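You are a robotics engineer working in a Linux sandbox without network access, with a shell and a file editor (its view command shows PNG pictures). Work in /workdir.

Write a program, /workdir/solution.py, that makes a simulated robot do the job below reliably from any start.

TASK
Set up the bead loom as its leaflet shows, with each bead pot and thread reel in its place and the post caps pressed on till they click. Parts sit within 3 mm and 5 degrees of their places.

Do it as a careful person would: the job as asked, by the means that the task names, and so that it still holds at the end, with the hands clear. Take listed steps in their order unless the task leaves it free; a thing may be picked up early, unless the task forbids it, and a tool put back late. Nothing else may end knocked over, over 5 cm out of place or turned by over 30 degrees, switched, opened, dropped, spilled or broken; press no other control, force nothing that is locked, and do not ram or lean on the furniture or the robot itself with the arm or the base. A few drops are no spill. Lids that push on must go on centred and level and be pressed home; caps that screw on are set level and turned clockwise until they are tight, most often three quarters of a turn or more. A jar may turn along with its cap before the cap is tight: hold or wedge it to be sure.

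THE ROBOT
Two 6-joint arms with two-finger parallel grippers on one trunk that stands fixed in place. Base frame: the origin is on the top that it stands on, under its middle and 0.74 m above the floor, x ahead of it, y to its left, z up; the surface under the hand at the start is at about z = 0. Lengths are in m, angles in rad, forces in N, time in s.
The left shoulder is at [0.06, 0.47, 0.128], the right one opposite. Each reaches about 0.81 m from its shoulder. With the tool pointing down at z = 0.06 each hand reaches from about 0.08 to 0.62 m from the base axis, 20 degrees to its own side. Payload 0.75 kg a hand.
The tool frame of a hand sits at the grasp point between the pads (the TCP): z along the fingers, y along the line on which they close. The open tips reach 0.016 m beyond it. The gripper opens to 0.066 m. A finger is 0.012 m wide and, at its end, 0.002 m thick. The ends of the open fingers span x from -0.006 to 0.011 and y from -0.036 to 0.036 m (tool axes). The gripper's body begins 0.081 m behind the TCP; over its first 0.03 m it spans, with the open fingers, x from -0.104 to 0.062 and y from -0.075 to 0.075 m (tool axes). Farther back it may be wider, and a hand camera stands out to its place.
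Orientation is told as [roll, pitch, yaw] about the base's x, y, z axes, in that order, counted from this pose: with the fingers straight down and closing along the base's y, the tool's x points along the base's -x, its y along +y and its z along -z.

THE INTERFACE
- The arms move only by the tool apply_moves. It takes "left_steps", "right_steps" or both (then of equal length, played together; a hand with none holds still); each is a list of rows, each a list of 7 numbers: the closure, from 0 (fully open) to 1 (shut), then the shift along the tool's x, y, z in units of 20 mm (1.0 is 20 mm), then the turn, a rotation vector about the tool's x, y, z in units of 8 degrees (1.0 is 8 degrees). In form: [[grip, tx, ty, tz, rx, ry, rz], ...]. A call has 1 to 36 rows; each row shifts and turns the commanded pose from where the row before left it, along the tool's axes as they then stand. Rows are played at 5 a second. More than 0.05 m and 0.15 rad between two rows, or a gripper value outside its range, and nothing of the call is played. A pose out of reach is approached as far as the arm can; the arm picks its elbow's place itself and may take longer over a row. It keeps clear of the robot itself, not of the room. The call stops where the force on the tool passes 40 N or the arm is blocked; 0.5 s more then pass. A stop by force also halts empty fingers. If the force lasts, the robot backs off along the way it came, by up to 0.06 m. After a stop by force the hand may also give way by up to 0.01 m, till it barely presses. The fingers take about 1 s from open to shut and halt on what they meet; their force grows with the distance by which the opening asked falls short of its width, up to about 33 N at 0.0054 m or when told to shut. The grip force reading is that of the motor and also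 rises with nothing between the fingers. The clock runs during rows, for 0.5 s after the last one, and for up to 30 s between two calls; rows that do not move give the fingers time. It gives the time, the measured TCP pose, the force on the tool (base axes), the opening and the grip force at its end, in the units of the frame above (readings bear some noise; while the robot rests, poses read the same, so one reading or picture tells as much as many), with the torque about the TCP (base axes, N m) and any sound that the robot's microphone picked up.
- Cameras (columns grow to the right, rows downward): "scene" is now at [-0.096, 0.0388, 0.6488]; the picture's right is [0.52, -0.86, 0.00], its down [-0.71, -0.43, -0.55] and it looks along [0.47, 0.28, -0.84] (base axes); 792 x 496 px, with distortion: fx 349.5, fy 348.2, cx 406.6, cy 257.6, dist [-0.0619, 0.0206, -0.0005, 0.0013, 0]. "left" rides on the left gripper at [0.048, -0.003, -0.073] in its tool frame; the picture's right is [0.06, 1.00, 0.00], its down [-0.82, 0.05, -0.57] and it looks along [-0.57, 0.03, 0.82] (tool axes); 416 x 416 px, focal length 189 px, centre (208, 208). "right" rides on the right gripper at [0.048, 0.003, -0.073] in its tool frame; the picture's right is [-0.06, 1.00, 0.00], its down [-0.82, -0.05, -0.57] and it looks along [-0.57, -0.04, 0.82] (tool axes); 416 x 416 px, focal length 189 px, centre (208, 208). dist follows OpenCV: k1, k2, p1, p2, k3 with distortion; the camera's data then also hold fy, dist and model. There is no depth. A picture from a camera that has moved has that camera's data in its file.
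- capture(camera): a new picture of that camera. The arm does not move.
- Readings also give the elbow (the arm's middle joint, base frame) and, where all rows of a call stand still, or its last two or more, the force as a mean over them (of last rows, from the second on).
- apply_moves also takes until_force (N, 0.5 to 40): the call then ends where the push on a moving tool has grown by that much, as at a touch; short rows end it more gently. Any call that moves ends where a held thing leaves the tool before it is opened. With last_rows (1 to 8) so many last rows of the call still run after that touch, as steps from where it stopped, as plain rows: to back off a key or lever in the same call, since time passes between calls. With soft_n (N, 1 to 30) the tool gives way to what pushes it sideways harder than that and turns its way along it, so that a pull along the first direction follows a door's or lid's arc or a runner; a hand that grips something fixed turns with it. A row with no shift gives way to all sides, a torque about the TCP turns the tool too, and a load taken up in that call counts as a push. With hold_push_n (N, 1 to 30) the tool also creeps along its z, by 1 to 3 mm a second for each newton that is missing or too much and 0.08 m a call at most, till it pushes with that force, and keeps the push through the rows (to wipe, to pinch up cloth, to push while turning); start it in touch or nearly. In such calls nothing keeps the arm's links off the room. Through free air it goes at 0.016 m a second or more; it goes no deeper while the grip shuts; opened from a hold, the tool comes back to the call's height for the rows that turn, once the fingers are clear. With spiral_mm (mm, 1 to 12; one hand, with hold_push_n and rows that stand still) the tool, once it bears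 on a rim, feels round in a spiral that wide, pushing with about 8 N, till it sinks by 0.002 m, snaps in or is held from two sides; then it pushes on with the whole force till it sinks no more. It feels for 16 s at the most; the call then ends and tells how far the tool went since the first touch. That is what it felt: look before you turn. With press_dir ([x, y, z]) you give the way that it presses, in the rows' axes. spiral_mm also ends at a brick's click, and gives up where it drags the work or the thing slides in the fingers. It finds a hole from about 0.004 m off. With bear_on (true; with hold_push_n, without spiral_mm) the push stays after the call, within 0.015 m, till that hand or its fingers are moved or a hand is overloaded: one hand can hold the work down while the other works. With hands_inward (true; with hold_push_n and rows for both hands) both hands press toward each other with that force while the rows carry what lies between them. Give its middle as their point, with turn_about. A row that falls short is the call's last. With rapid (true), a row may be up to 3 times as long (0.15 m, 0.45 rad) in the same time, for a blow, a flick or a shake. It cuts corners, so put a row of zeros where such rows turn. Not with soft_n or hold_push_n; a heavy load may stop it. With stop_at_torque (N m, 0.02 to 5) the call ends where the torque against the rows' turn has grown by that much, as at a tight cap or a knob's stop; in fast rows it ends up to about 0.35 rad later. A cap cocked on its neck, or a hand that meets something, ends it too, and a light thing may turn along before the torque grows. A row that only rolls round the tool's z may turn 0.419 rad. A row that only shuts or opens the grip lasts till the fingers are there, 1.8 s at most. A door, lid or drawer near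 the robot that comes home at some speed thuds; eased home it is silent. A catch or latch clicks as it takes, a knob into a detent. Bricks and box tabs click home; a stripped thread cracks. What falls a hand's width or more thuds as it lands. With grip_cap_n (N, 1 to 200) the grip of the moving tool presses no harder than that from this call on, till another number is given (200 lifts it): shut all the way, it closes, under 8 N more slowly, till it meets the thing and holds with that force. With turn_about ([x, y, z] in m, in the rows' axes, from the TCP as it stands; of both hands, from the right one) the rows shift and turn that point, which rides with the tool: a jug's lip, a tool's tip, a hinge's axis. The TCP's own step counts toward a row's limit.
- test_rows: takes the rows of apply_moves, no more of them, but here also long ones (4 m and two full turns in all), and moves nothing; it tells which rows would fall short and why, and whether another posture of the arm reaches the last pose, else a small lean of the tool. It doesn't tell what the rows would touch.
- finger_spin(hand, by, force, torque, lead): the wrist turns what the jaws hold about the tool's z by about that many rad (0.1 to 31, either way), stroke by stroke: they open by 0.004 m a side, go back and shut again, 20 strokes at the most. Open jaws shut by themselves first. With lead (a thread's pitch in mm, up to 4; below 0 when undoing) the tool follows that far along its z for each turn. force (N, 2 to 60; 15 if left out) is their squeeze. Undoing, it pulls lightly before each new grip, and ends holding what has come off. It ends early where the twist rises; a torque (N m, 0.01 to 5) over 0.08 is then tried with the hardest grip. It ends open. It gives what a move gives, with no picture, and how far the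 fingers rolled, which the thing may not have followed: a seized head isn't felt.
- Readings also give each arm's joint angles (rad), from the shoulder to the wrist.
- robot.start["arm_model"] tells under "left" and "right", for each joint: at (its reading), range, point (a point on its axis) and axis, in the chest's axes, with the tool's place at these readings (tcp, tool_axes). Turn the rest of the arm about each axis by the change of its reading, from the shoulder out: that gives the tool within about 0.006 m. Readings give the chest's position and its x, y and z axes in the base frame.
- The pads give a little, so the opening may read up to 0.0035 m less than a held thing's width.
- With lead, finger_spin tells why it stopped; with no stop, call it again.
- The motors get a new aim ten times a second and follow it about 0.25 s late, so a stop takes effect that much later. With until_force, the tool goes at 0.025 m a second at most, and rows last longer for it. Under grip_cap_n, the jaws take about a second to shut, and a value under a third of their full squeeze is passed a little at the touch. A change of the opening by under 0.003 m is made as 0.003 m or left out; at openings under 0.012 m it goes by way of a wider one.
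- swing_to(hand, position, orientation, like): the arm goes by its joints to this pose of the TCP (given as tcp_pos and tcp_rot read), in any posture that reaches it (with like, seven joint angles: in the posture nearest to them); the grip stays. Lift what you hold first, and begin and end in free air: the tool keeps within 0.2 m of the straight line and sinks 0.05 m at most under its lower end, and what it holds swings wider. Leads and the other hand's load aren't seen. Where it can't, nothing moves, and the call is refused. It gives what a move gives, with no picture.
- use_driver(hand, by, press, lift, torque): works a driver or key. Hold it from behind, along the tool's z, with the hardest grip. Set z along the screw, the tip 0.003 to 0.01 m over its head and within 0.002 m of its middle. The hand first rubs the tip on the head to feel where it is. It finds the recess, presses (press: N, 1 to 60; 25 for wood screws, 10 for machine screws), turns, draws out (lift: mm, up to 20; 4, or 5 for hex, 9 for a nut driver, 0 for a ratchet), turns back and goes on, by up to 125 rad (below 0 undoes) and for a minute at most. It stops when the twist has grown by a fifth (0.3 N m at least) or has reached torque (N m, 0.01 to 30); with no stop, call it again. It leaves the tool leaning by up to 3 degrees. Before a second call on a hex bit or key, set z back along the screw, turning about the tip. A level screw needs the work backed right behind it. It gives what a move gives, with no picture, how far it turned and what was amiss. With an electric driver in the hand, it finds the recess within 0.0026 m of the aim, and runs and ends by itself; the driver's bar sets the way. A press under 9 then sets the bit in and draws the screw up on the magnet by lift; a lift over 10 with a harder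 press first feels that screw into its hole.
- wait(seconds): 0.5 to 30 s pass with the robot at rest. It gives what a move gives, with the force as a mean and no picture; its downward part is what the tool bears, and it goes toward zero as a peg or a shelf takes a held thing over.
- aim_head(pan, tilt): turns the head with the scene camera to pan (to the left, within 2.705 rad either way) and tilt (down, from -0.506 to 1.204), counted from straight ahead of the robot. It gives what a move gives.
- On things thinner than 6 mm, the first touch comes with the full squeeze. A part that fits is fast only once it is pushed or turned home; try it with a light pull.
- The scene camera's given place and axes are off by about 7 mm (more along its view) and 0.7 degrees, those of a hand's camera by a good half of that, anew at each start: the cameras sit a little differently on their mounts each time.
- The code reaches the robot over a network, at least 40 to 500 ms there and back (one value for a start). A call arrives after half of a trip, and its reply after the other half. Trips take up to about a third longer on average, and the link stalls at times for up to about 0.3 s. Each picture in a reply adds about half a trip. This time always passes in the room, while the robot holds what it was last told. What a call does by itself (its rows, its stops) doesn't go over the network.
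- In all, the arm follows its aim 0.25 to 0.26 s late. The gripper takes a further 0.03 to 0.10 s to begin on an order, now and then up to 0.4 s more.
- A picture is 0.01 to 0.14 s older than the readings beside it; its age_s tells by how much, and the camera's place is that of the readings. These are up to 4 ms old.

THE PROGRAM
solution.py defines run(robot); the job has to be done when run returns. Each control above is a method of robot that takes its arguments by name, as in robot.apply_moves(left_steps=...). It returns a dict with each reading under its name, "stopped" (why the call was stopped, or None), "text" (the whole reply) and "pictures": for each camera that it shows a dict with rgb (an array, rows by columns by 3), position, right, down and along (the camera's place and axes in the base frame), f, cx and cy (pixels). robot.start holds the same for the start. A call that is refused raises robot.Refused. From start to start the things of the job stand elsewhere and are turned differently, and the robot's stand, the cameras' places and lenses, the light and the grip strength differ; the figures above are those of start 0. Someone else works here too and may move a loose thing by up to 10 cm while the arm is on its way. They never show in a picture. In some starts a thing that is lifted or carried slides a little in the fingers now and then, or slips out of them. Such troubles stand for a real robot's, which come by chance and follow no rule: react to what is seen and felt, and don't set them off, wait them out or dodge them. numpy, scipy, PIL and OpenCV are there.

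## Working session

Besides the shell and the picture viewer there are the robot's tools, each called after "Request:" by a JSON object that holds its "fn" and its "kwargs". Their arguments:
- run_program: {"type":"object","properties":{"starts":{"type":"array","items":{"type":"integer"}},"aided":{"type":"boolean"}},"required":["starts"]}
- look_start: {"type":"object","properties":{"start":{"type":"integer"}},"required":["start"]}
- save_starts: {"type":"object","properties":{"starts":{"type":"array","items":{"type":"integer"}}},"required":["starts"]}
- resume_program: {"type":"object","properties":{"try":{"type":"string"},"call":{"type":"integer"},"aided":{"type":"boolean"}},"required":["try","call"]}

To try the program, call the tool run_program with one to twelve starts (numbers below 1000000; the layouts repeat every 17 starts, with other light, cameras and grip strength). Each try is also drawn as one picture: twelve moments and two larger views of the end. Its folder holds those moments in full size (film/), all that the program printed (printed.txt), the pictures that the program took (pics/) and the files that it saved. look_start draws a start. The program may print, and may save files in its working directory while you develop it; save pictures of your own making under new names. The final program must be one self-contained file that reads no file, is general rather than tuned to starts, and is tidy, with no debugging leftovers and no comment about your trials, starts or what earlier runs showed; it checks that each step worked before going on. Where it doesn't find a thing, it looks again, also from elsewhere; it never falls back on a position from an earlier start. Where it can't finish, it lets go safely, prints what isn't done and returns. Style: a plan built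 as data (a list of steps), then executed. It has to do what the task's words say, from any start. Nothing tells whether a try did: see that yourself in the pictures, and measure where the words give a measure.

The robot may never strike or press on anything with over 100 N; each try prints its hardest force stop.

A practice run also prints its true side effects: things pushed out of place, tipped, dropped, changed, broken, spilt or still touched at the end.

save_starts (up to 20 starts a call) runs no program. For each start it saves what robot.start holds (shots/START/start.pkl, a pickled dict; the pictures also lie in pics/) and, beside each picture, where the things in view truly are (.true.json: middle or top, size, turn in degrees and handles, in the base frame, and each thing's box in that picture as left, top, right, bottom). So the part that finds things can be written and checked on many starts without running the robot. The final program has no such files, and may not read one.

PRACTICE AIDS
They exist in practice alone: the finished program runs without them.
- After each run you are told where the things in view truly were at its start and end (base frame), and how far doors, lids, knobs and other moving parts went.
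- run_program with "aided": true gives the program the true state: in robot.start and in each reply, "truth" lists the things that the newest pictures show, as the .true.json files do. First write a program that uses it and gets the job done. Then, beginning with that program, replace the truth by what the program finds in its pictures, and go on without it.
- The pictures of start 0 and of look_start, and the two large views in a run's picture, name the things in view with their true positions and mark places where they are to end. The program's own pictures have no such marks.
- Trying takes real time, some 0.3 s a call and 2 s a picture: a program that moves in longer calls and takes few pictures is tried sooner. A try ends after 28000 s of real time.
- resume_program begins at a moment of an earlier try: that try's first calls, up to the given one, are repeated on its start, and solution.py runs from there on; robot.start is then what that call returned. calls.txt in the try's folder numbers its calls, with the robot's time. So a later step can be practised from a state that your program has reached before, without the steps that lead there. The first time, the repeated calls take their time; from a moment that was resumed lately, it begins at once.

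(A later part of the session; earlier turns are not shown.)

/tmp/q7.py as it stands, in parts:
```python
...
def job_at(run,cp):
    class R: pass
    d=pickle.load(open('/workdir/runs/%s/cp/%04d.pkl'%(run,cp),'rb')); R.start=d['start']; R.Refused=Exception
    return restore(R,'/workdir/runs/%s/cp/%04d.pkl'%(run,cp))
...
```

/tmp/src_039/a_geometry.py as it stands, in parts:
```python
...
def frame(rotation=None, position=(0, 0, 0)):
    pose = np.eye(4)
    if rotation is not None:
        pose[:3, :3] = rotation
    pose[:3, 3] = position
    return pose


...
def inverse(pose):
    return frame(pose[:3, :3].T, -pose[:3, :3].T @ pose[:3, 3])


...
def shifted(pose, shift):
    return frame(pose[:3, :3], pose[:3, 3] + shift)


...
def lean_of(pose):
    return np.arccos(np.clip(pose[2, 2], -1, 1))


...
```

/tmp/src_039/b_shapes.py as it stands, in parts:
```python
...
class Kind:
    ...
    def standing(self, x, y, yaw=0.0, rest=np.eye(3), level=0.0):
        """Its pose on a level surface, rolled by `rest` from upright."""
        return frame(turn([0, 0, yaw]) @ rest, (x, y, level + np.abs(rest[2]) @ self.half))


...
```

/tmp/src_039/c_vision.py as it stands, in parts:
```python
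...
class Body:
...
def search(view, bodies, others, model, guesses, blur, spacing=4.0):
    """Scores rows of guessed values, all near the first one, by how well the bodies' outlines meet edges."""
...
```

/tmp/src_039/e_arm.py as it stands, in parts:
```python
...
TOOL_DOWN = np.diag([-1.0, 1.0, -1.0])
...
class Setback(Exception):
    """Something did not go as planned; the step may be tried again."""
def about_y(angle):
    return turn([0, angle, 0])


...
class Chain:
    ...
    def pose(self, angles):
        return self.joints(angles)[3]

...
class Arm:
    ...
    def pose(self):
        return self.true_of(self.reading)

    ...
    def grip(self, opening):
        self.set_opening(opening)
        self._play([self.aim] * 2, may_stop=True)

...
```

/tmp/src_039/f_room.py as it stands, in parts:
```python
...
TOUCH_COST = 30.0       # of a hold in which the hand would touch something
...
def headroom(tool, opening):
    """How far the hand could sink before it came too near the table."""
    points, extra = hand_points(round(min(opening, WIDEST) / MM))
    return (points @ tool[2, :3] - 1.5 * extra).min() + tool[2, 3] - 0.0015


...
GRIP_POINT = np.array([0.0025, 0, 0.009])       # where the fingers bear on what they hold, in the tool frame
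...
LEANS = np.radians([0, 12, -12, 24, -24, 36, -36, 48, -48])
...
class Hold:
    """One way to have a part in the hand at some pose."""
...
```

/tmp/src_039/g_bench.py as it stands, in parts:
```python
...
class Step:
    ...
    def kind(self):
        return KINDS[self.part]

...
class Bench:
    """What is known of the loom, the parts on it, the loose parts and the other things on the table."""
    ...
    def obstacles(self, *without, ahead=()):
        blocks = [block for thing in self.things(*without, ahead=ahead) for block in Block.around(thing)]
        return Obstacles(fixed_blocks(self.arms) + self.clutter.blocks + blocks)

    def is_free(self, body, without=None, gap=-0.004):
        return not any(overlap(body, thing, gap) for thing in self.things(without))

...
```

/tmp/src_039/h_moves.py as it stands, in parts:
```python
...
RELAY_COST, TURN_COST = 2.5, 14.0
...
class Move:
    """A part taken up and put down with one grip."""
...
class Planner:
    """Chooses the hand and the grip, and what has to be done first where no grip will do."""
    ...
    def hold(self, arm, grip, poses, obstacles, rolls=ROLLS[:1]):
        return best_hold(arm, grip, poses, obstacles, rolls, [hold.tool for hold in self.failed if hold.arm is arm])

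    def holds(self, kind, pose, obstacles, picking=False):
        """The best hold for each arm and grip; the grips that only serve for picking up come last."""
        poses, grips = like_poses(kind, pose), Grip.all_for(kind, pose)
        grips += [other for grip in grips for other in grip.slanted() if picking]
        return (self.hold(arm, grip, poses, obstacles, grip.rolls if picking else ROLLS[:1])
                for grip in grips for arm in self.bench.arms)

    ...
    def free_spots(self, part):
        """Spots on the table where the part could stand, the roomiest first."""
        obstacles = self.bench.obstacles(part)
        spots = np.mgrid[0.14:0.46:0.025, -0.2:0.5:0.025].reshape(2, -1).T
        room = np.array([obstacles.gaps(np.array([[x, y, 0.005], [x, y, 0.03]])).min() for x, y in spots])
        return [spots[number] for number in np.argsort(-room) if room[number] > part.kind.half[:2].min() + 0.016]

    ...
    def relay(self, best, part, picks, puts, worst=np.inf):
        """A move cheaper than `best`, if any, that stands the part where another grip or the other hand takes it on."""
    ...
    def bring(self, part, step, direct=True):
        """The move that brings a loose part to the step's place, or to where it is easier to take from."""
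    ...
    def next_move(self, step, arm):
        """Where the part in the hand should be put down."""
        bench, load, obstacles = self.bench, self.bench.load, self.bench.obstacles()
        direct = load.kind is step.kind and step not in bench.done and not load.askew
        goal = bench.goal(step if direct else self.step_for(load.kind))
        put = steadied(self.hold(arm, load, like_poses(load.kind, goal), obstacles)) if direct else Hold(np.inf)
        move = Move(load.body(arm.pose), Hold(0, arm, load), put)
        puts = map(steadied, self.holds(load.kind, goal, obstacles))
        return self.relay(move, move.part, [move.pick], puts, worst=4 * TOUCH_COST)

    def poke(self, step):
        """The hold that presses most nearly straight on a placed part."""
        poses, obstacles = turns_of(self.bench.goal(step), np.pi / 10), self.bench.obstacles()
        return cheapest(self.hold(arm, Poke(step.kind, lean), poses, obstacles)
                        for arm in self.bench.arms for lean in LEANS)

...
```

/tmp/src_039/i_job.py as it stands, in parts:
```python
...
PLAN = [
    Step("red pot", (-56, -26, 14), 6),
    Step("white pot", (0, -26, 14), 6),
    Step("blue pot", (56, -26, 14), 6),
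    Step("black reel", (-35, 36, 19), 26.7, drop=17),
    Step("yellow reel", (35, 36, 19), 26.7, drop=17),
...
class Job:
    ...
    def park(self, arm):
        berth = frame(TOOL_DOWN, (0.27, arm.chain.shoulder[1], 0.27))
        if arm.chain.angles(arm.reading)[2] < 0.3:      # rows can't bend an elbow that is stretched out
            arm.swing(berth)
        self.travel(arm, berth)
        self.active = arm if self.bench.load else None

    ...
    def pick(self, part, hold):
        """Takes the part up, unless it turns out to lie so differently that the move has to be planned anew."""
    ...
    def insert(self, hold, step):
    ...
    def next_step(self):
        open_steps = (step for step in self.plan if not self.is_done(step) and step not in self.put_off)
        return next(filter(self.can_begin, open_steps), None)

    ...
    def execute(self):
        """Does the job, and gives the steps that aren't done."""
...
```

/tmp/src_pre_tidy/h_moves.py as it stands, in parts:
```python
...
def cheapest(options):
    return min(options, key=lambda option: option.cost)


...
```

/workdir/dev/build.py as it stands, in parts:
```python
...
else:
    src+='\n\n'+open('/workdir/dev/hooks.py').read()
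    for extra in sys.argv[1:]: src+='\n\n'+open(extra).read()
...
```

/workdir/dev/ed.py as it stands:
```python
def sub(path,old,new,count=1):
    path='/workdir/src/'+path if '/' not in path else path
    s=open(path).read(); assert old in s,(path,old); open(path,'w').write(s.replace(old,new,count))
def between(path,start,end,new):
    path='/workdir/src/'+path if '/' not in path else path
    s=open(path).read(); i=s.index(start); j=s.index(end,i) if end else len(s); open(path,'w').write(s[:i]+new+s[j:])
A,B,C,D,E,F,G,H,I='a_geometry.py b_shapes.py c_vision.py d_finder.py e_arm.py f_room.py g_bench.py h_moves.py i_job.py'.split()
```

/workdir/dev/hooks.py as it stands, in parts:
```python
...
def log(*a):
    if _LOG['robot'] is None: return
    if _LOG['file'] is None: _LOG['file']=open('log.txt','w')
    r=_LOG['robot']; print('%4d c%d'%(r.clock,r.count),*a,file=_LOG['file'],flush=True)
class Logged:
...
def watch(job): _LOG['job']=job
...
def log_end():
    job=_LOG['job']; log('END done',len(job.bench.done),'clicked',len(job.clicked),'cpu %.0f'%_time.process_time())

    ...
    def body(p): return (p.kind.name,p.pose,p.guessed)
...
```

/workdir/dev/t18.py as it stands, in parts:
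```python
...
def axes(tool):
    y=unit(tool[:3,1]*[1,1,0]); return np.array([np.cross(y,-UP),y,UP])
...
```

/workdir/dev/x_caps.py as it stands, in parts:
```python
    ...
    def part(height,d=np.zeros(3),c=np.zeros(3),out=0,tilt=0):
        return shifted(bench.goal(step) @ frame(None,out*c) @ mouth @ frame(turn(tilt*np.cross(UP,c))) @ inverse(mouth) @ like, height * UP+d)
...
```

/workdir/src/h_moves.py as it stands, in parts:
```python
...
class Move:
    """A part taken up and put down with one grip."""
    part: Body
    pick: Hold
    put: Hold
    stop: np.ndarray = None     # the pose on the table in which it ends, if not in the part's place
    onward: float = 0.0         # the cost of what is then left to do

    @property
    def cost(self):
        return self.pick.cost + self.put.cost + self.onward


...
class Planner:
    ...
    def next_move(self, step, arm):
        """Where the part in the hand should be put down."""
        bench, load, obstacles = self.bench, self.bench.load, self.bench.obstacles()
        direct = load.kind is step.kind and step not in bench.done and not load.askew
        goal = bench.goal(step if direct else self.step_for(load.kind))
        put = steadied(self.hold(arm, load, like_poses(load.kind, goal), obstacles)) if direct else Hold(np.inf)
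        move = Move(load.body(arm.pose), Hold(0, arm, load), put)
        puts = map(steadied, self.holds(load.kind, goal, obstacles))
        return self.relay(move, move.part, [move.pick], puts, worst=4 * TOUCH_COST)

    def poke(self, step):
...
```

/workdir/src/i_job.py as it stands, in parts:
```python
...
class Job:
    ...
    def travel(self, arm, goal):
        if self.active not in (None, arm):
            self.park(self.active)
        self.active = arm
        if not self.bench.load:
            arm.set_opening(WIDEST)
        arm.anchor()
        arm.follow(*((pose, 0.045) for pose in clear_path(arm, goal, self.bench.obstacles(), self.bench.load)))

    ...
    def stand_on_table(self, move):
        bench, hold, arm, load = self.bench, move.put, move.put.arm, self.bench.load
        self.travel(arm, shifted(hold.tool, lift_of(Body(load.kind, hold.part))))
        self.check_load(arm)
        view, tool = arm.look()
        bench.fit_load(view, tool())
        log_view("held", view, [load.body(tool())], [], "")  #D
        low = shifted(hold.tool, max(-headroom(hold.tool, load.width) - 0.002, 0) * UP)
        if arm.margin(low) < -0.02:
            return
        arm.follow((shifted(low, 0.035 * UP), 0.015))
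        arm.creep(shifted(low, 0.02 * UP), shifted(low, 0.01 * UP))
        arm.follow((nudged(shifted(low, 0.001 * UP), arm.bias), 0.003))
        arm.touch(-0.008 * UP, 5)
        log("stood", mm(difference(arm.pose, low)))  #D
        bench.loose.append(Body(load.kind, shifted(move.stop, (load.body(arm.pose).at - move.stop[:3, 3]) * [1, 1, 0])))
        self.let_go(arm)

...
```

```bash
cd /workdir; cat > /tmp/q12.py <<'E'
import glob,re
n=0;multi=0
for f in sorted(glob.glob('/workdir/runs/0[23][0-9]_start*/log.txt')):
    r=int(f.split('/')[3][:3])
    if r not in (24,27,29,30,33,34,36,38): continue
    blocks=re.split(r'\n(?=[ \d]+ c\d+ == )',open(f).read())
    for b in blocks:
        k=len(re.findall('at corner|at entry',b))
        n+=k>0
        if k>1:
            multi+=1
            print('##',f.split('/')[3],b.split('\n')[0][:140])
            for l in b.split('\n')[1:]:
                if re.search('held first|hooked|pushed|spiral|SETBACK|let go|pressed|-- put',l): print('     ',l[:110])
print(n,multi)
E
python3 /tmp/q12.py | tail -130
```

```text
       896 c560 pushed [0.4 0.7 3.3 | 0.7 -0.2 0.3]  [1.3, 3.4, 10.9]
       899 c562 let go 
       911 c569 pressed 16 [0.4 -0.3 0.1 | 0.7 -0.7 -0.0] [3.0, 3.8, 19.3] ['snap'] 
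## 029_start105  176 c99 == blue pot at 56, -26 mm   final right from [432.6 -77.2 14.0] width 36 place [0.0 0.0 4.0] tilt 0>0 lean -36 roll 0.00 cost 1.3 2
       200 c111 -- put final cost 2.7
       203 c113 held first 0.54 best 0.60 change [-1.1 -0.1 -3.0 | -0.0 0.6 0.0]
       208 c117 held first 0.62 best 0.62 change [0.0 -0.0 -0.2 | 0.0 -0.1 -0.0]
       230 c121 spiral [1.2 1.1 7.3 | 1.9 0.0 -0.9]  [3.8, 12.1, 11.7] [[0.0002, -0.0018, -0.0003]]
       231 c123 held first 0.62 best 0.63 change [0.1 0.0 0.0 | 0.0 0.2 -0.0]
       231 c124 held first 0.62 best 0.63 change [0.1 0.0 -0.1 | -0.0 0.1 0.0]
       239 c129 held first 0.62 best 0.62 change [-0.0 0.0 -0.2 | 0.0 -0.1 -0.0]
       250 c133 spiral [0.3 -5.4 1.7 | 1.0 0.3 -0.1]  [1.4, 1.6, 0.7] [[0.0007, -0.0074, -0.0063]]
       254 c135 let go 
## 030_start115  858 c454 == cap at 145, 46 mm   final right from [18.1 -209.6 8.0] width 30 place [0.0 0.0 2.5] tilt 0>0 lean -36 roll 0.00 cost 2.3 2.8 0.
       885 c466 -- put final cost 2.9
       889 c468 held first 0.93 best 0.93 change [-0.7 -0.0 -0.4 | 0.0 0.0 -0.0]
       894 c471 held first 0.90 best 0.90 change [-0.1 -0.0 -0.0 | 0.0 0.1 -0.0]
       904 c476 hooked [-0.8 0.9 6.7 | 0.8 -0.4 0.4]  [-4.4, -6.0, 0.0]
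       906 c477 pushed [1.1 6.2 4.5 | 2.2 -0.9 0.4]  [-1.2, -2.7, 10.7]
       908 c479 held first 0.76 best 0.89 change [0.3 0.1 -1.0 | 0.0 1.5 0.0]
       908 c480 held first 0.93 best 0.93 change [-0.0 0.0 0.2 | -0.0 0.1 0.0]
       915 c484 held first 0.97 best 0.97 change [0.0 0.0 0.2 | -0.0 0.1 0.0]
       926 c489 hooked [1.8 -1.6 4.1 | 0.7 -0.5 0.4]  [1.5, 0.1, 3.6]
       928 c490 pushed [0.7 0.8 2.4 | 1.5 -0.7 0.2]  [-1.8, -2.2, 11.2]
       933 c492 let go 
       951 c500 pressed 16 [0.7 -2.4 1.7 | -1.9 -1.0 -0.1] [3.5, -4.9, 16.6] [] 
       954 c501 pressed 23 [1.1 -4.5 0.9 | -3.4 -1.8 -0.1] [0.5, -1.9, 25.9] ['snap'] 
## 033_start119  583 c376 == cap at -145, -46 mm   final left from [311.3 11.7 8.0] width 34 place [0.0 0.0 2.5] tilt 0>0 lean 24 roll 0.00 cost 0.8 1.9 0.0
       600 c386 -- put final cost 1.9
       605 c388 held first 0.77 best 0.77 change [-0.1 0.0 -0.2 | -0.0 -0.0 0.0]
       608 c391 held first 0.73 best 0.85 change [-0.4 -0.0 0.6 | -0.0 -0.1 0.0]
       617 c396 hooked [-0.7 -0.6 4.4 | -0.5 0.0 0.3]  [3.8, -7.2, 10.8]
       619 c397 pushed [-0.9 -0.2 4.4 | -0.7 -0.1 0.3]  [2.5, -4.1, 11.3]
       621 c399 held first 0.82 best 0.82 change [-0.0 -0.0 -0.0 | -0.0 0.0 -0.0]
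       621 c400 held first 0.84 best 0.84 change [-0.0 -0.0 0.0 | -0.0 0.0 -0.0]
       625 c404 held first 0.81 best 0.81 change [-0.1 -0.0 0.1 | -0.0 0.0 0.0]
       634 c409 hooked [-0.2 -0.1 4.4 | -0.7 0.0 0.5]  [0.6, 3.5, 7.7]
       636 c410 pushed [-0.1 -0.3 4.3 | -0.8 0.0 0.5]  [1.1, 3.3, 11.6]
       637 c412 held first 0.83 best 0.83 change [-0.0 -0.0 0.0 | -0.0 0.0 -0.0]
       637 c413 held first 0.86 best 0.86 change [-0.0 -0.0 0.0 | -0.0 0.0 -0.0]
       642 c417 held first 0.89 best 0.89 change [0.1 0.0 0.0 | -0.0 -0.0 0.0]
       651 c422 hooked [-0.4 -1.3 4.0 | -0.4 0.1 0.4]  [5.5, -6.1, 12.2]
       652 c423 pushed [-0.4 -1.0 4.0 | -0.4 0.1 0.4]  [4.0, -6.2, 10.9]
       654 c425 held first 0.78 best 0.80 change [-1.2 -0.0 0.6 | -0.0 -6.9 0.0]
       654 c426 held first 0.83 best 0.83 change [-0.0 0.0 0.0 | -0.0 0.0 0.0]
       659 c430 held first 0.82 best 0.82 change [0.0 0.0 0.1 | 0.0 0.0 -0.0]
       668 c435 hooked [-0.1 -1.4 2.9 | -1.1 -0.3 0.0]  [0.4, 4.7, 8.3]
       670 c436 pushed [0.1 -1.6 2.8 | -1.1 -0.3 -0.1]  [0.8, 2.3, 9.9]
       673 c438 let go 
       683 c445 pressed 16 [1.4 -2.0 2.0 | -1.1 -0.0 0.5] [0.6, 2.1, 12.9] ['snap'] 
## 034_start125  788 c437 == post at -145, 46 mm   final right from [415.6 -101.5 32.0] width 22 place [0.0 0.0 5.0] tilt 0>0 lean -36 roll 0.00 cost 1.4 2.
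       810 c450 -- put final cost 2.2
       813 c452 held first 0.65 best 0.78 change [1.2 -0.0 0.3 | 0.0 0.6 -0.0]
       817 c456 held first 0.82 best 0.82 change [0.0 -0.0 -0.4 | 0.0 -0.0 -0.0]
       837 c460 spiral [0.9 0.4 8.6 | 0.5 -0.1 -3.4] post [0.148, -0.084, 0.063] yaw 95 z [0.031, 0.096] [-2.3, -8.4
       841 c463 held first 0.20 best 0.89 change [-2.6 0.0 -3.6 | -0.1 6.6 0.1]
       841 c464 held first 0.97 best 0.97 change [-0.0 -0.0 0.0 | -0.0 -0.0 0.0]
       847 c469 held first 0.97 best 0.97 change [0.0 0.1 -0.0 | -0.0 -0.0 0.0]
       867 c473 spiral [-1.1 3.6 9.3 | 1.0 -0.4 -0.9] post [0.147, -0.081, 0.063] yaw 97 z [0.03, 0.096] [4.2, 0.4, 
       869 c475 held first 0.44 best 0.92 change [-1.3 -0.0 -3.6 | 0.0 1.1 -0.0]
       869 c476 held first 0.93 best 0.93 change [0.1 -0.0 -0.1 | -0.0 0.0 -0.0]
       869 c476 -- put RELAY at [140.0 -200.0 32.0] cost 1.8
       876 c479 held first 0.95 best 0.95 change [0.0 -0.1 -0.1 | -0.0 0.0 -0.0]
## 034_start125  887 c486 == post at -145, 46 mm   final right from [139.4 -200.2 32.0] width 22 place [0.0 0.0 5.0] tilt 0>0 lean -36 roll 0.00 cost 1.3 2.
       903 c498 -- put final cost 2.2
       907 c500 held first 0.56 best 0.69 change [1.0 0.0 -1.8 | 0.0 0.3 -0.0]
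       911 c504 held first 0.67 best 0.77 change [0.1 -0.0 -1.4 | 0.0 0.3 -0.0]
       932 c508 spiral [3.8 4.4 10.1 | 1.2 -0.4 -4.9] post [0.152, -0.078, 0.063] yaw 93 z [0.03, 0.096] [3.9, 1.8, 
       933 c510 held first 0.68 best 0.89 change [-1.7 0.1 -0.8 | -0.0 6.8 0.1]
       933 c511 held first 0.97 best 0.97 change [-0.1 -0.0 -0.1 | -0.0 -0.0 0.0]
       939 c516 held first 0.93 best 0.93 change [-0.0 -0.0 0.0 | -0.0 -0.0 0.0]
       960 c520 spiral [5.6 3.5 9.1 | 1.6 -0.6 -3.5] post [0.153, -0.08, 0.063] yaw 94 z [0.03, 0.096] [2.9, 1.8, 12
       963 c523 held first 0.42 best 0.84 change [-2.0 0.1 -3.4 | -0.0 1.7 0.0]
       963 c524 held first 0.82 best 0.82 change [-0.1 0.0 -0.1 | -0.0 0.0 0.0]
       963 c524 -- put RELAY at [165.0 -200.0 32.0] cost 1.8
       970 c527 held first 0.91 best 0.91 change [-0.1 -0.0 0.2 | 0.0 -0.0 -0.0]
## 034_start125  981 c534 == post at -145, 46 mm   final right from [164.6 -200.4 32.0] width 22 place [0.0 0.0 5.0] tilt 0>0 lean -36 roll 0.00 cost 1.3 2.
       998 c546 -- put final cost 2.2
      1001 c548 held first 0.75 best 0.75 change [0.1 0.0 -0.6 | -0.0 -0.2 0.0]
      1006 c552 held first 0.73 best 0.73 change [0.0 0.0 -0.1 | 0.0 -0.0 0.0]
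      1027 c556 spiral [1.1 0.4 8.5 | 1.1 0.0 0.7] post [0.149, -0.084, 0.063] yaw 98 z [0.031, 0.096] [-3.0, 2.1, 4
      1029 c559 held first 0.35 best 0.70 change [-1.9 0.1 -1.8 | -0.0 -0.1 0.1]
      1029 c560 held first 0.60 best 0.72 change [-0.4 0.0 -0.7 | -0.0 1.1 0.0]
      1036 c565 held first 0.64 best 0.76 change [-1.2 -0.0 0.2 | 0.0 6.5 -0.0]
      1057 c569 spiral [-1.3 1.7 10.2 | 1.3 -0.2 -1.6] post [0.147, -0.084, 0.063] yaw 96 z [0.031, 0.096] [2.3, 2.3
      1059 c571 held first 0.49 best 0.86 change [-0.5 -0.0 -2.7 | 0.1 0.3 -0.1]
      1059 c572 held first 0.96 best 0.96 change [0.1 -0.0 -0.1 | 0.0 -0.0 -0.0]
      1065 c577 held first 0.96 best 0.96 change [-0.0 -0.0 -0.0 | 0.0 -0.0 -0.0]
      1080 c581 spiral [-9.3 4.2 11.4 | 0.5 -0.1 -0.5] post [0.139, -0.08, 0.063] yaw 97 z [0.03, 0.096] [-1.4, -3.2
      1082 c583 held first 0.70 best 0.92 change [-0.3 0.0 -0.7 | -0.0 6.1 0.0]
      1082 c584 held first 0.96 best 0.96 change [0.0 0.0 0.1 | 0.0 -0.0 0.0]
      1082 c584 -- put RELAY at [140.0 -200.0 32.0] cost 2.1
      1089 c587 held first 0.99 best 0.99 change [-0.1 -0.1 0.0 | -0.0 -0.0 -0.0]
## 034_start125 1100 c594 == post at -145, 46 mm   final right from [140.7 -200.2 32.0] width 22 place [0.0 0.0 5.0] tilt 0>0 lean -36 roll 0.00 cost 1.3 2.
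      1117 c606 -- put final cost 2.2
      1120 c608 held first 0.71 best 0.73 change [1.0 0.0 -0.4 | -0.0 0.2 0.0]
      1125 c612 held first 0.78 best 0.78 change [0.0 0.0 -0.0 | 0.0 -0.0 0.0]
      1145 c616 spiral [1.3 1.8 7.6 | 0.8 -0.8 -3.1] post [0.149, -0.082, 0.064] yaw 95 z [0.031, 0.096] [-0.9, -6.6
      1148 c619 held first 0.19 best 0.92 change [-2.9 0.0 -5.3 | -0.1 7.6 0.1]
      1148 c620 held first 0.98 best 0.98 change [0.0 0.0 -0.1 | -0.0 0.0 0.0]
      1154 c625 held first 0.98 best 0.98 change [0.0 -0.0 -0.0 | -0.0 0.0 0.0]
      1175 c629 spiral [0.3 2.8 10.8 | 1.1 -0.5 -3.0] post [0.148, -0.079, 0.063] yaw 94 z [0.03, 0.097] [3.2, 12.6,
      1176 c631 held first 0.80 best 0.91 change [-1.7 -0.0 -0.3 | 0.0 5.8 -0.0]
      1176 c632 held first 0.96 best 0.96 change [0.0 -0.0 0.2 | 0.0 -0.0 -0.0]
      1176 c632 -- put RELAY at [140.0 -200.0 32.0] cost 2.1
      1184 c635 held first 0.99 best 0.99 change [-0.2 0.0 0.1 | 0.0 -0.0 -0.0]
## 034_start129 1006 c485 == roller at -145, 0 mm   final left from [390.4 80.1 11.5] width 20 place [0.0 0.0 3.0] tilt 9>9 lean 0 roll 0.00 cost 3.4 1.8 0.
      1027 c495 -- put final cost 1.8
      1031 c497 held first 0.52 best 0.56 change [-0.2 0.0 -3.9 | -0.0 1.7 0.1]
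      1036 c501 held first 0.63 best 0.69 change [0.6 -0.1 -2.5 | -0.0 1.7 -0.0]
      1059 c506 spiral [-2.1 5.2 4.5 | -1.5 -1.0 0.4] roller [0.264, 0.262, 0.062] yaw -89 z [0.05, 0.074] [6.9, -9.
      1062 c509 held first 0.54 best 0.57 change [0.4 -0.0 0.4 | -0.0 5.4 -0.0]
      1062 c510 held first 0.65 best 0.65 change [0.0 -0.0 -0.0 | 0.0 -0.1 0.1]
      1071 c515 held first 0.62 best 0.62 change [-0.1 0.0 0.1 | 0.0 -0.1 0.0]
      1093 c519 spiral [5.7 5.4 8.7 | -0.9 0.1 1.4] roller [0.272, 0.263, 0.069] yaw -89 z [0.054, 0.083] [1.6, -2.2
      1097 c522 held first 0.39 best 0.59 change [-0.6 0.3 0.5 | 0.1 1.7 0.5]
      1097 c523 held first 0.62 best 0.62 change [-0.0 0.1 -0.0 | 0.0 0.1 0.1]
      1106 c528 held first 0.50 best 0.61 change [0.7 -0.1 2.1 | -0.1 0.2 -0.3]
      1117 c534 let go roller [0.269, 0.258, 0.061] yaw -90 z [0.047, 0.075]
## 036_start132   58 c27 == red pot at -56, -26 mm   final right from [59.0 -110.3 14.0] width 36 place [0.0 0.0 4.0] tilt 0>0 lean -48 roll 0.00 cost 2.7 4
        83 c39 -- put final cost 3.7
        88 c41 held first 0.59 best 0.70 change [0.9 0.0 -1.8 | 0.0 -0.4 -0.0]
        93 c45 held first 0.65 best 0.66 change [0.3 0.0 -1.1 | 0.0 -0.8 -0.0]
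       113 c49 spiral [0.8 -0.7 6.8 | 1.7 -0.3 0.4] pot [0.257, 0.219, 0.04] yaw -63 z [0.025, 0.054] [2.5, 13.0, 11
       114 c51 held first 0.72 best 0.72 change [0.1 0.0 0.3 | 0.0 0.0 -0.0]
       114 c52 held first 0.71 best 0.71 change [-0.0 0.0 0.2 | 0.0 0.0 -0.0]
       121 c57 held first 0.72 best 0.72 change [-0.0 -0.0 0.1 | 0.0 -0.0 -0.0]
       132 c61 spiral [-0.5 -3.2 0.1 | 1.9 0.2 0.1] pot [0.256, 0.214, 0.033] yaw -62 z [0.019, 0.047] [-1.6, -4.2, 
       135 c63 let go pot [0.256, 0.214, 0.033] yaw -62 z [0.019, 0.047]
1087 16
```

```bash
cd /workdir; cat > /tmp/q13.py <<'E'
import glob,re,collections
S=collections.defaultdict(lambda:[0,0,0,set()])
for f in sorted(glob.glob('/workdir/runs/0[23][0-9]_start*/log.txt')):
    r=int(f.split('/')[3][:3]); st=int(f.split('/')[3].split('start')[1])
    if r not in (21,22,23,24,27,29,30,33,34,36,38): continue
    blocks=re.split(r'\n(?=[ \d]+ c\d+ == )',open(f).read())
    for b in blocks:
        k=len(re.findall('at corner|at entry',b))
        m=re.search(r'== (.*?) at .* lean (-?\d+) roll',b.split('\n')[0])
        if k and m and 'final' in b.split('\n')[0]:
            key=(m.group(1).split()[-1],int(m.group(2)))
            s=S[key]; s[0]+=1; s[1]+=k>1; s[2]+=('spiral' in b) or 'not clicked' in b
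            if abs(key[1])>=36: s[3].add(st%17)
for k in sorted(S): print(k,S[k])
E
python3 /tmp/q13.py
```

```text
('cap', -48) [3, 0, 0, {2, 13}]
('cap', -36) [25, 1, 0, {1, 2, 5, 6, 7, 10, 13}]
('cap', -24) [28, 1, 0, set()]
('cap', -12) [66, 0, 0, set()]
('cap', 0) [76, 3, 2, set()]
('cap', 12) [68, 1, 0, set()]
('cap', 24) [78, 1, 0, set()]
('cap', 36) [3, 0, 0, {9, 6}]
('comb', -36) [1, 0, 0, {11}]
('comb', -24) [1, 0, 0, set()]
('comb', -12) [6, 0, 2, set()]
('comb', 0) [135, 1, 20, set()]
('comb', 12) [23, 0, 6, set()]
('comb', 24) [7, 0, 2, set()]
('post', -36) [23, 4, 11, {0, 2, 4, 6, 8, 16}]
('post', -24) [44, 0, 20, set()]
('post', -12) [59, 0, 20, set()]
('post', 0) [164, 0, 32, set()]
('post', 12) [47, 0, 11, set()]
('post', 24) [17, 0, 4, set()]
('post', 36) [1, 0, 0, {8}]
('pot', -48) [6, 1, 5, {0, 1, 13}]
('pot', -36) [47, 6, 27, {1, 3, 6, 8, 9, 10, 11, 12, 13, 14, 15}]
('pot', -24) [42, 0, 17, set()]
('pot', -12) [40, 0, 19, set()]
('pot', 0) [20, 0, 8, set()]
('pot', 12) [41, 1, 9, set()]
('pot', 24) [47, 0, 14, set()]
('pot', 36) [20, 0, 12, {4, 5, 12, 14, 15}]
('reel', -48) [1, 0, 0, {0}]
('reel', -36) [17, 0, 5, {2, 6, 10, 14, 16}]
('reel', -24) [38, 0, 7, set()]
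('reel', -12) [46, 0, 2, set()]
('reel', 0) [49, 0, 9, set()]
('reel', 12) [15, 0, 3, set()]
('reel', 24) [10, 1, 3, set()]
('reel', 36) [1, 0, 0, {0}]
('roller', -36) [1, 1, 1, {11}]
('roller', -24) [8, 1, 4, set()]
('roller', -12) [24, 0, 9, set()]
('roller', 0) [108, 1, 12, set()]
('roller', 12) [29, 0, 8, set()]
('roller', 24) [7, 0, 0, set()]
```

```bash
cd /workdir; python3 - <<'E'
import sys; sys.path.insert(0,'/workdir/dev')
from ed import *
sub(H,'''        return self.relay(move, move.part, [move.pick], puts, worst=4 * TOUCH_COST)
''','''        move = self.relay(move, move.part, [move.pick], puts, worst=4 * TOUCH_COST)
        return move if move.put.arm else self.tipped(move, obstacles)

    def tipped(self, move, obstacles):
        """For a load that no pose of the hand stands level: the move that sets it on an edge, as level as may be."""
        arm, load = move.pick.arm, move.pick.grip
        rests = sorted((about_y(lean) @ TOOL_DOWN @ load.pose[:3, :3] for lean in LEANS),
                       key=lambda rest: -rest[2] @ load.axes[:, 2])
        for rest, (x, y) in itertools.product(rests, self.free_spots(move.part)[:60]):
            poses = [load.kind.standing(x, y, yaw, rest) for yaw in np.arange(12) * np.pi / 6]
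            put = self.hold(arm, load, poses, obstacles)
            if put.cost < TOUCH_COST and self.bench.is_free(Body(load.kind, put.part), gap=0.016):
                return replace(move, put=put, onward=RELAY_COST)
        return move
''')
sub(H,'''    stop: np.ndarray = None     # the pose on the table in which it ends, if not in the part's place
''','''    stop: np.ndarray = None     # the pose on the table in which it ends, if it is stood there
''')
sub(I,'''        bench.loose.append(Body(load.kind, shifted(move.stop, (load.body(arm.pose).at - move.stop[:3, 3]) * [1, 1, 0])))
''','''        spot = load.body(arm.pose).at
        if move.stop is None:
            bench.upset[load.kind] = spot
        else:
            bench.loose.append(Body(load.kind, shifted(move.stop, (spot - move.stop[:3, 3]) * [1, 1, 0])))
''')
sub(I,'''        if self.active not in (None, arm):
            self.park(self.active)
''','''        if self.active not in (None, arm):
            if self.bench.load:
                raise Setback(f"the {self.active.side} hand still holds the {self.bench.load.kind.name}")
            self.park(self.active)
''')
E
cat dev/x_resume.py; cat dev/x_drop2.py; cat dev/build.py; sed -n 1,51p dev/hooks.py
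```

```text
def run(robot):
    robot=Logged(robot); t=robot.start['clock']
    job=restore(robot,'/workdir/runs/030_start111/cp/%s.pkl'%('0494' if t<900 else '0577'))
    if t>900: job.bench.suspects=[PLAN[11]]
    job.plan=PLAN[:15]
    job.work(); job.stand_down()
    print([str(s) for s in job.plan if not job.is_done(s)]); log_end()
_plain_travel=Job.travel
_DROP={'n':0,'at':None,'last':None}
def _travel(self,arm,goal):
    start=int(os.getcwd().split('start')[-1]); b=self.bench
    if _DROP['at'] is None:
        _DROP['rng']=np.random.default_rng(start); _DROP['at']=set(_DROP['rng'].choice(17,NDROPS,replace=False).tolist()) if start in DROP_STARTS else set()
        log('DROPS AT',_DROP['at'])
    if b.load and len(b.done) in _DROP['at'] and self.active is arm:
        _DROP['at'].remove(len(b.done)); arm.anchor()
        path=clear_path(arm,goal,b.obstacles(),b.load); k=int(len(path)*_DROP['rng'].uniform(0.05,0.75))
        arm.follow(*((q,0.045) for q in path[:k]),may_stop=True)
        arm.set_opening(arm.width+0.005); arm.follow(*((q,0.045) for q in path[k:k+2]),may_stop=True); arm.grip(arm.width+0.006); arm.grip(0)
        log('DROPPED',b.load.kind.name,'at',mm(arm.pose[:3,3])); self.check_load(arm)
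    return _plain_travel(self,arm,goal)
Job.travel=_travel
NDROPS,DROP_STARTS=2,range(61,200)
import glob,sys
src=''.join(open(f).read() for f in sorted(glob.glob('/workdir/src/[a-z]_*.py')))
if 'final' in sys.argv:
    src=''.join(l for l in src.splitlines(True) if not l.rstrip().endswith('#D'))
else:
    src+='\n\n'+open('/workdir/dev/hooks.py').read()
    for extra in sys.argv[1:]: src+='\n\n'+open(extra).read()
open('/workdir/solution.py','w').write(src); compile(src,'solution.py','exec'); print(len(src.splitlines()),'lines')
# development logging; exec'd at the top of the dev build
import os, pickle, time as _time
_LOG={'file':None,'n':0,'robot':None,'job':None,'calls':[], 'truth':None}
def wrapped(angle, period=2 * np.pi): return (angle + period / 2) % period - period / 2
if 'Arm' in globals(): Arm.force=property(lambda self: self.reply[self.side + '_contact_force'])
def mm(v):
    v=np.asarray(v,float); return '['+' '.join('%.1f'%(x*1000) for x in v[:3])+(' | '+' '.join('%.1f'%np.degrees(x) for x in v[3:]) if len(v)>3 else '')+']'
def log(*a):
    if _LOG['robot'] is None: return
    if _LOG['file'] is None: _LOG['file']=open('log.txt','w')
    r=_LOG['robot']; print('%4d c%d'%(r.clock,r.count),*a,file=_LOG['file'],flush=True)
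class Logged:
    def __init__(s,robot):
        s._r=robot; s.start=robot.start; s.Refused=robot.Refused; s.clock=0; s.count=0; _LOG['robot']=s; s.dump=open('calls.pkl','wb')
        pickle.dump({k:v for k,v in robot.start.items() if k!='pictures'},s.dump)
    def __getattr__(s,name):
        def call(**k):
            s.count+=1
            r=getattr(s._r,name)(**k); s.clock=r.get('clock',s.clock)
            _LOG['now']=r.get('truth')
            if name=='capture': _LOG['truth']=r.get('truth')
            job=_LOG['job']
            pickle.dump((name,k,{a:b for a,b in r.items() if a not in('pictures',)},[a.aim.copy() for a in job.bench.arms] if job else None),s.dump); s.dump.flush()
            odd={a:b for a,b in r.items() if a=='heard' or 'reach' in a or 'leant' in a}
            if odd or r.get('stopped') and 'as was asked' not in r['stopped']: log('!!',name,(r.get('stopped') or '')[:110],odd)
            return r
        return call
def watch(job): _LOG['job']=job
def _overlay(view,bodies,others,zoom):
    im=view.rgb.copy(); edge=cv2.morphologyEx(view.hidden,cv2.MORPH_GRADIENT,np.ones((2,2),np.uint8))>0; im[edge]=(0,0,255)
    im=cv2.resize(im,None,fx=zoom,fy=zoom,interpolation=cv2.INTER_CUBIC)
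    o=Outline(view,bodies,others,3.0)
    if len(o.points):
        px=o.pixels(view.pose,[b.pose for b in bodies]); off,q=o.match(px,2)
        for p,f,k in zip(px,off,q):
            cv2.circle(im,tuple(np.rint(((p+0.5)*zoom-0.5)*4).astype(int).tolist()),3,(0,255,0) if k>0.3 and abs(f)<1 else (255,0,255),-1,cv2.LINE_AA,2)
    return im
def _truth_error(b):
    T=[t for t in _LOG['truth'] or [] if b.kind.shape in t['name'] and ('cap' in t['name'])==(b.kind.shape=='cap')]
    if not T: return ''
    t=min(T,key=lambda t:length(np.array(t['centre'])[:2]-b.at[:2])); d=b.at-np.array(t['centre'])
    if b.kind is LOOM: d[2]=0
    return '%s err %s %.1f'%(b.kind.name,mm(d),0 if b.kind.round else np.degrees(wrapped(yaw_of(b.pose)-np.radians(t['yaw']),np.pi)))
def _save(tag,view,bodies,others,im):
    os.makedirs('v',exist_ok=True); _LOG['n']+=1; name='%03d_%s'%(_LOG['n'],tag)
    cv2.imwrite('v/%s.jpg'%name,im[:,:,::-1],[cv2.IMWRITE_JPEG_QUALITY,85])
    job=_LOG['job']
    pickle.dump(dict(png=cv2.imencode('.png',view.rgb)[1],hidden=cv2.imencode('.png',view.hidden)[1],pose=view.pose,told=view.told_pose,focal=view.focal,centre=view.centre,dist=view.dist,
        bodies=[(b.kind.name,b.pose) for b in bodies],others=[(b.kind.name,b.pose) for b in others],truth=_LOG['truth'],state=job.bench.calibration.state.copy(),
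        tool=job.active.pose if job.active else None,width=job.active.width if job.active else None),open('v/%s.pkl'%name,'wb'))
    return name
```

```bash
cd /workdir; cat > /tmp/q14.py <<'E'
exec(open('/tmp/q7.py').read().split("if __name__")[0])
import time,random
random.seed(1)
fs=sorted(glob.glob('/workdir/runs/038_start*/cp/*.pkl')); random.shuffle(fs); n=0
for f in fs:
    run=f.split('/')[3]; cp=int(os.path.basename(f)[:4])
    job=job_at(run,cp); b=job.bench
    if not b.load: continue
    step=job.next_step(); load=b.load
    now=np.arctan2(load.pose[0,2],-load.pose[2,2])
    want=np.radians(random.choice([-62,62,-75,75]))
    pivot=frame(None,GRIP_POINT); load.pose=pivot@frame(about_y(now-want))@inverse(pivot)@load.pose
    t=time.time(); m=job.planner.next_move(step,job.active)
    print(run,cp,load.kind.name,job.active.side,'twist %.0f'%np.degrees(np.arctan2(load.pose[0,2],-load.pose[2,2])),'cost %.1f'%m.put.cost,'tipped' if m.stop is None and m.onward else 'normal',m.put.arm and (mm(m.put.part[:3,3]),'tilt %.0f'%np.degrees(lean_of(m.put.part)),'head %.0f'%(1000*headroom(m.put.tool,load.width))),'%.1fs'%(time.time()-t))
    n+=1
    if n>30: break
E
python3 /tmp/q14.py
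```

```text
038_start142 112 black reel left twist -75 cost 4.5 tipped ('[140.0 -200.0 23.5]', 'tilt 27', 'head 16') 0.1s
038_start137 397 post left twist 75 cost 3.7 tipped ('[140.0 -200.0 34.3]', 'tilt 27', 'head 11') 0.1s
038_start143 402 cap left twist -62 cost 2.1 tipped ('[440.0 475.0 11.3]', 'tilt 14', 'head 7') 0.1s
038_start140 132 yellow reel left twist -62 cost 111.1 normal ('[295.0 65.1 38.0]', 'tilt 0', 'head 9') 0.1s
038_start137 541 roller left twist -75 cost 3.1 tipped ('[140.0 -200.0 44.3]', 'tilt 27', 'head 34') 0.3s
038_start141 379 cap right twist 75 cost 3.6 tipped ('[140.0 -125.0 13.8]', 'tilt 27', 'head -11') 0.1s
038_start138 365 roller left twist -62 cost 2.1 tipped ('[440.0 450.0 29.3]', 'tilt 14', 'head 18') 0.2s
038_start143 33 red pot right twist -75 cost 2.1 tipped ('[140.0 -150.0 20.6]', 'tilt 27', 'head 15') 0.2s
038_start152 376 cap right twist 62 cost 170.2 normal ('[219.6 243.7 83.0]', 'tilt 0', 'head 25') 0.0s
038_start138 244 comb left twist 75 cost 2.5 tipped ('[365.0 450.0 48.5]', 'tilt 27', 'head 27') 0.1s
038_start142 137 yellow reel left twist -75 cost 5.6 tipped ('[140.0 -200.0 23.5]', 'tilt 27', 'head 14') 0.1s
038_start138 82 blue pot right twist -75 cost 3.0 tipped ('[365.0 -200.0 20.6]', 'tilt 27', 'head 14') 0.2s
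038_start140 228 post left twist 62 cost 1.7 tipped ('[190.0 350.0 34.1]', 'tilt 14', 'head 11') 0.1s
038_start139 385 cap left twist 62 cost 3.8 tipped ('[140.0 -175.0 11.3]', 'tilt 14', 'head -16') 0.1s
038_start141 308 post left twist -75 cost 4.3 tipped ('[140.0 -25.0 34.3]', 'tilt 27', 'head 29') 0.1s
038_start152 430 cap right twist 62 cost 3.8 tipped ('[140.0 -150.0 11.3]', 'tilt 14', 'head -14') 0.1s
038_start139 340 roller left twist 62 cost 4.0 tipped ('[140.0 -175.0 29.3]', 'tilt 14', 'head 0') 0.2s
038_start143 381 cap right twist -75 cost 3.8 tipped ('[140.0 -125.0 13.8]', 'tilt 27', 'head 5') 0.1s
038_start141 33 red pot right twist -62 cost 172.5 normal ('[234.4 134.1 33.0]', 'tilt 0', 'head 6') 0.1s
038_start152 205 comb left twist -75 cost 2.2 tipped ('[140.0 -25.0 48.5]', 'tilt 27', 'head 46') 0.1s
038_start152 350 roller left twist -62 cost 2.3 tipped ('[440.0 475.0 29.3]', 'tilt 14', 'head 20') 0.3s
038_start152 59 white pot right twist 75 cost 3.9 tipped ('[140.0 0.0 20.6]', 'tilt 27', 'head -3') 0.2s
038_start143 109 black reel left twist -62 cost 12.2 normal ('[301.8 115.2 38.0]', 'tilt 0', 'head 9') 0.1s
038_start139 180 comb left twist -75 cost 3.1 tipped ('[140.0 -175.0 48.5]', 'tilt 27', 'head 44') 0.1s
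038_start142 518 cap right twist 62 cost 3.9 tipped ('[440.0 -200.0 11.3]', 'tilt 14', 'head -13') 0.1s
038_start139 82 blue pot left twist 75 cost 4.6 tipped ('[140.0 -175.0 20.6]', 'tilt 27', 'head -3') 0.2s
038_start138 293 post left twist -75 cost 2.0 tipped ('[440.0 450.0 34.3]', 'tilt 27', 'head 30') 0.1s
038_start138 152 yellow reel left twist -62 cost 47.6 normal ('[280.9 63.5 38.0]', 'tilt 0', 'head 12') 0.1s
038_start138 200 post left twist -75 cost 2.0 tipped ('[440.0 450.0 33.4]', 'tilt 27', 'head 28') 0.1s
038_start140 180 comb left twist 62 cost 5.2 tipped ('[140.0 -125.0 40.7]', 'tilt 14', 'head 21') 0.1s
038_start139 107 black reel left twist -75 cost 3.1 tipped ('[140.0 -175.0 23.5]', 'tilt 27', 'head 14') 0.1s
```

```bash
cd /workdir; python3 - <<'E'
import sys; sys.path.insert(0,'/workdir/dev')
from ed import *
between(H,'''        puts = map(steadied, self.holds(load.kind, goal, obstacles))
        move = self.relay(''','''    def poke(self, step):''','''        puts, worst = list(map(steadied, self.holds(load.kind, goal, obstacles))), 4 * TOUCH_COST
        move = self.relay(move, move.part, [move.pick], puts, worst)
        if move.put.cost < TOUCH_COST:
            return move
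        onward = RELAY_COST + TURN_COST + min(cheapest(puts).cost, worst)
        return cheapest([move, Move(move.part, move.pick, self.tipped(arm, obstacles), None, onward)])

    def tipped(self, arm, obstacles):
        """For a load that has turned too far to be stood level: the hold that sets it on an edge, as level as may be."""
        bench, load = self.bench, self.bench.load
        rests = sorted((about_y(lean) @ TOOL_DOWN @ load.pose[:3, :3] for lean in LEANS),
                       key=lambda rest: -rest[2] @ load.axes[:, 2])
        for rest, (x, y) in itertools.product(rests, self.free_spots(load.body(arm.pose))[:60]):
            poses = [load.kind.standing(x, y, yaw, rest) for yaw in np.arange(12) * np.pi / 6]
            put = self.hold(arm, load, poses, obstacles)
            if put.cost < TOUCH_COST and bench.is_free(Body(load.kind, put.part), gap=0.016):
                return put
        return Hold(np.inf)

''')
sub(H,'''"""For a load that has turned too far to be stood level: the hold that sets it on an edge, as level as may be."""''','''"""For a load that has turned too far to stand level: the hold that sets it on an edge, as level as may be."""''')
E
grep -n "def next_move" -A32 src/h_moves.py; python3 /tmp/q14.py | awk '{print $3,$4,$5,$6,$7,$8,$9,$10,$11}' | grep -v tipped
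cat > dev/x_tip.py <<'E'
_TIP={'done':set(),'frozen':None}
_plain_fit=Bench.fit_load
def _fit(self,view,tool):
    if self.load is not _TIP['frozen']: _plain_fit(self,view,tool)
Bench.fit_load=_fit
_plain_first=Planner.first_move
def _first(self,step,parts):
    global LEANS
    if step.kind.shape not in _TIP['done']:
        keep=LEANS; LEANS=np.radians([36,-36])
        try:
            best=cheapest(self.bring(part,step)[0] for part in parts)
            if best.cost>25:
                opts=[(p,h) for p in parts for h in self.holds(p.kind,p.pose,self.bench.obstacles(p),True)]
                p,h=min(opts,key=lambda o:o[1].cost); best=Move(p,h,h)
        finally: LEANS=keep
        if best.pick.cost<25: return best
    return _plain_first(self,step,parts)
Planner.first_move=_first
_plain_pick=Job.pick
def _pick(self,part,hold):
    _plain_pick(self,part,hold); load=self.bench.load
    if load and load.kind.shape not in _TIP['done'] and abs(hold.grip.lean)>0.5:
        _TIP['done'].add(load.kind.shape); _TIP['frozen']=load
        now=np.arctan2(load.pose[0,2],-load.pose[2,2]); want=np.sign(now)*np.radians(62); pivot=frame(None,GRIP_POINT)
        load.pose=pivot@frame(about_y(now-want))@inverse(pivot)@load.pose; load.askew=True
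        log('TWISTED',load.kind.name,np.degrees(now).round(),np.degrees(want))
Job.pick=_pick
def run(robot):
    robot=Logged(robot); job=Job(robot,PLAN); watch(job)
    job.plan=[PLAN[k] for k in (0,3,7,13)]
    print([str(s) for s in job.execute()]); log_end()
E
python3 dev/build.py dev/x_tip.py
```

```text
169:    def next_move(self, step, arm):
170-        """Where the part in the hand should be put down."""
171-        bench, load, obstacles = self.bench, self.bench.load, self.bench.obstacles()
172-        direct = load.kind is step.kind and step not in bench.done and not load.askew
173-        goal = bench.goal(step if direct else self.step_for(load.kind))
174-        put = steadied(self.hold(arm, load, like_poses(load.kind, goal), obstacles)) if direct else Hold(np.inf)
175-        move = Move(load.body(arm.pose), Hold(0, arm, load), put)
176-        puts, worst = list(map(steadied, self.holds(load.kind, goal, obstacles))), 4 * TOUCH_COST
177-        move = self.relay(move, move.part, [move.pick], puts, worst)
178-        if move.put.cost < TOUCH_COST:
179-            return move
180-        onward = RELAY_COST + TURN_COST + min(cheapest(puts).cost, worst)
181-        return cheapest([move, Move(move.part, move.pick, self.tipped(arm, obstacles), None, onward)])
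182-
183-    def tipped(self, arm, obstacles):
184-        """For a load that has turned too far to stand level: the hold that sets it on an edge, as level as may be."""
185-        bench, load = self.bench, self.bench.load
186-        rests = sorted((about_y(lean) @ TOOL_DOWN @ load.pose[:3, :3] for lean in LEANS),
187-                       key=lambda rest: -rest[2] @ load.axes[:, 2])
188-        for rest, (x, y) in itertools.product(rests, self.free_spots(load.body(arm.pose))[:60]):
189-            poses = [load.kind.standing(x, y, yaw, rest) for yaw in np.arange(12) * np.pi / 6]
190-            put = self.hold(arm, load, poses, obstacles)
191-            if put.cost < TOUCH_COST and bench.is_free(Body(load.kind, put.part), gap=0.016):
192-                return put
193-        return Hold(np.inf)
194-
195-    def poke(self, step):
196-        """The hold that presses most nearly straight on a placed part."""
197-        poses, obstacles = turns_of(self.bench.goal(step), np.pi / 10), self.bench.obstacles()
198-        return cheapest(self.hold(arm, Poke(step.kind, lean), poses, obstacles)
199-                        for arm in self.bench.arms for lean in LEANS)
200-
201-    def drag(self, step):
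black reel left twist -62 cost 12.2 normal ('[301.8
2709 lines
```

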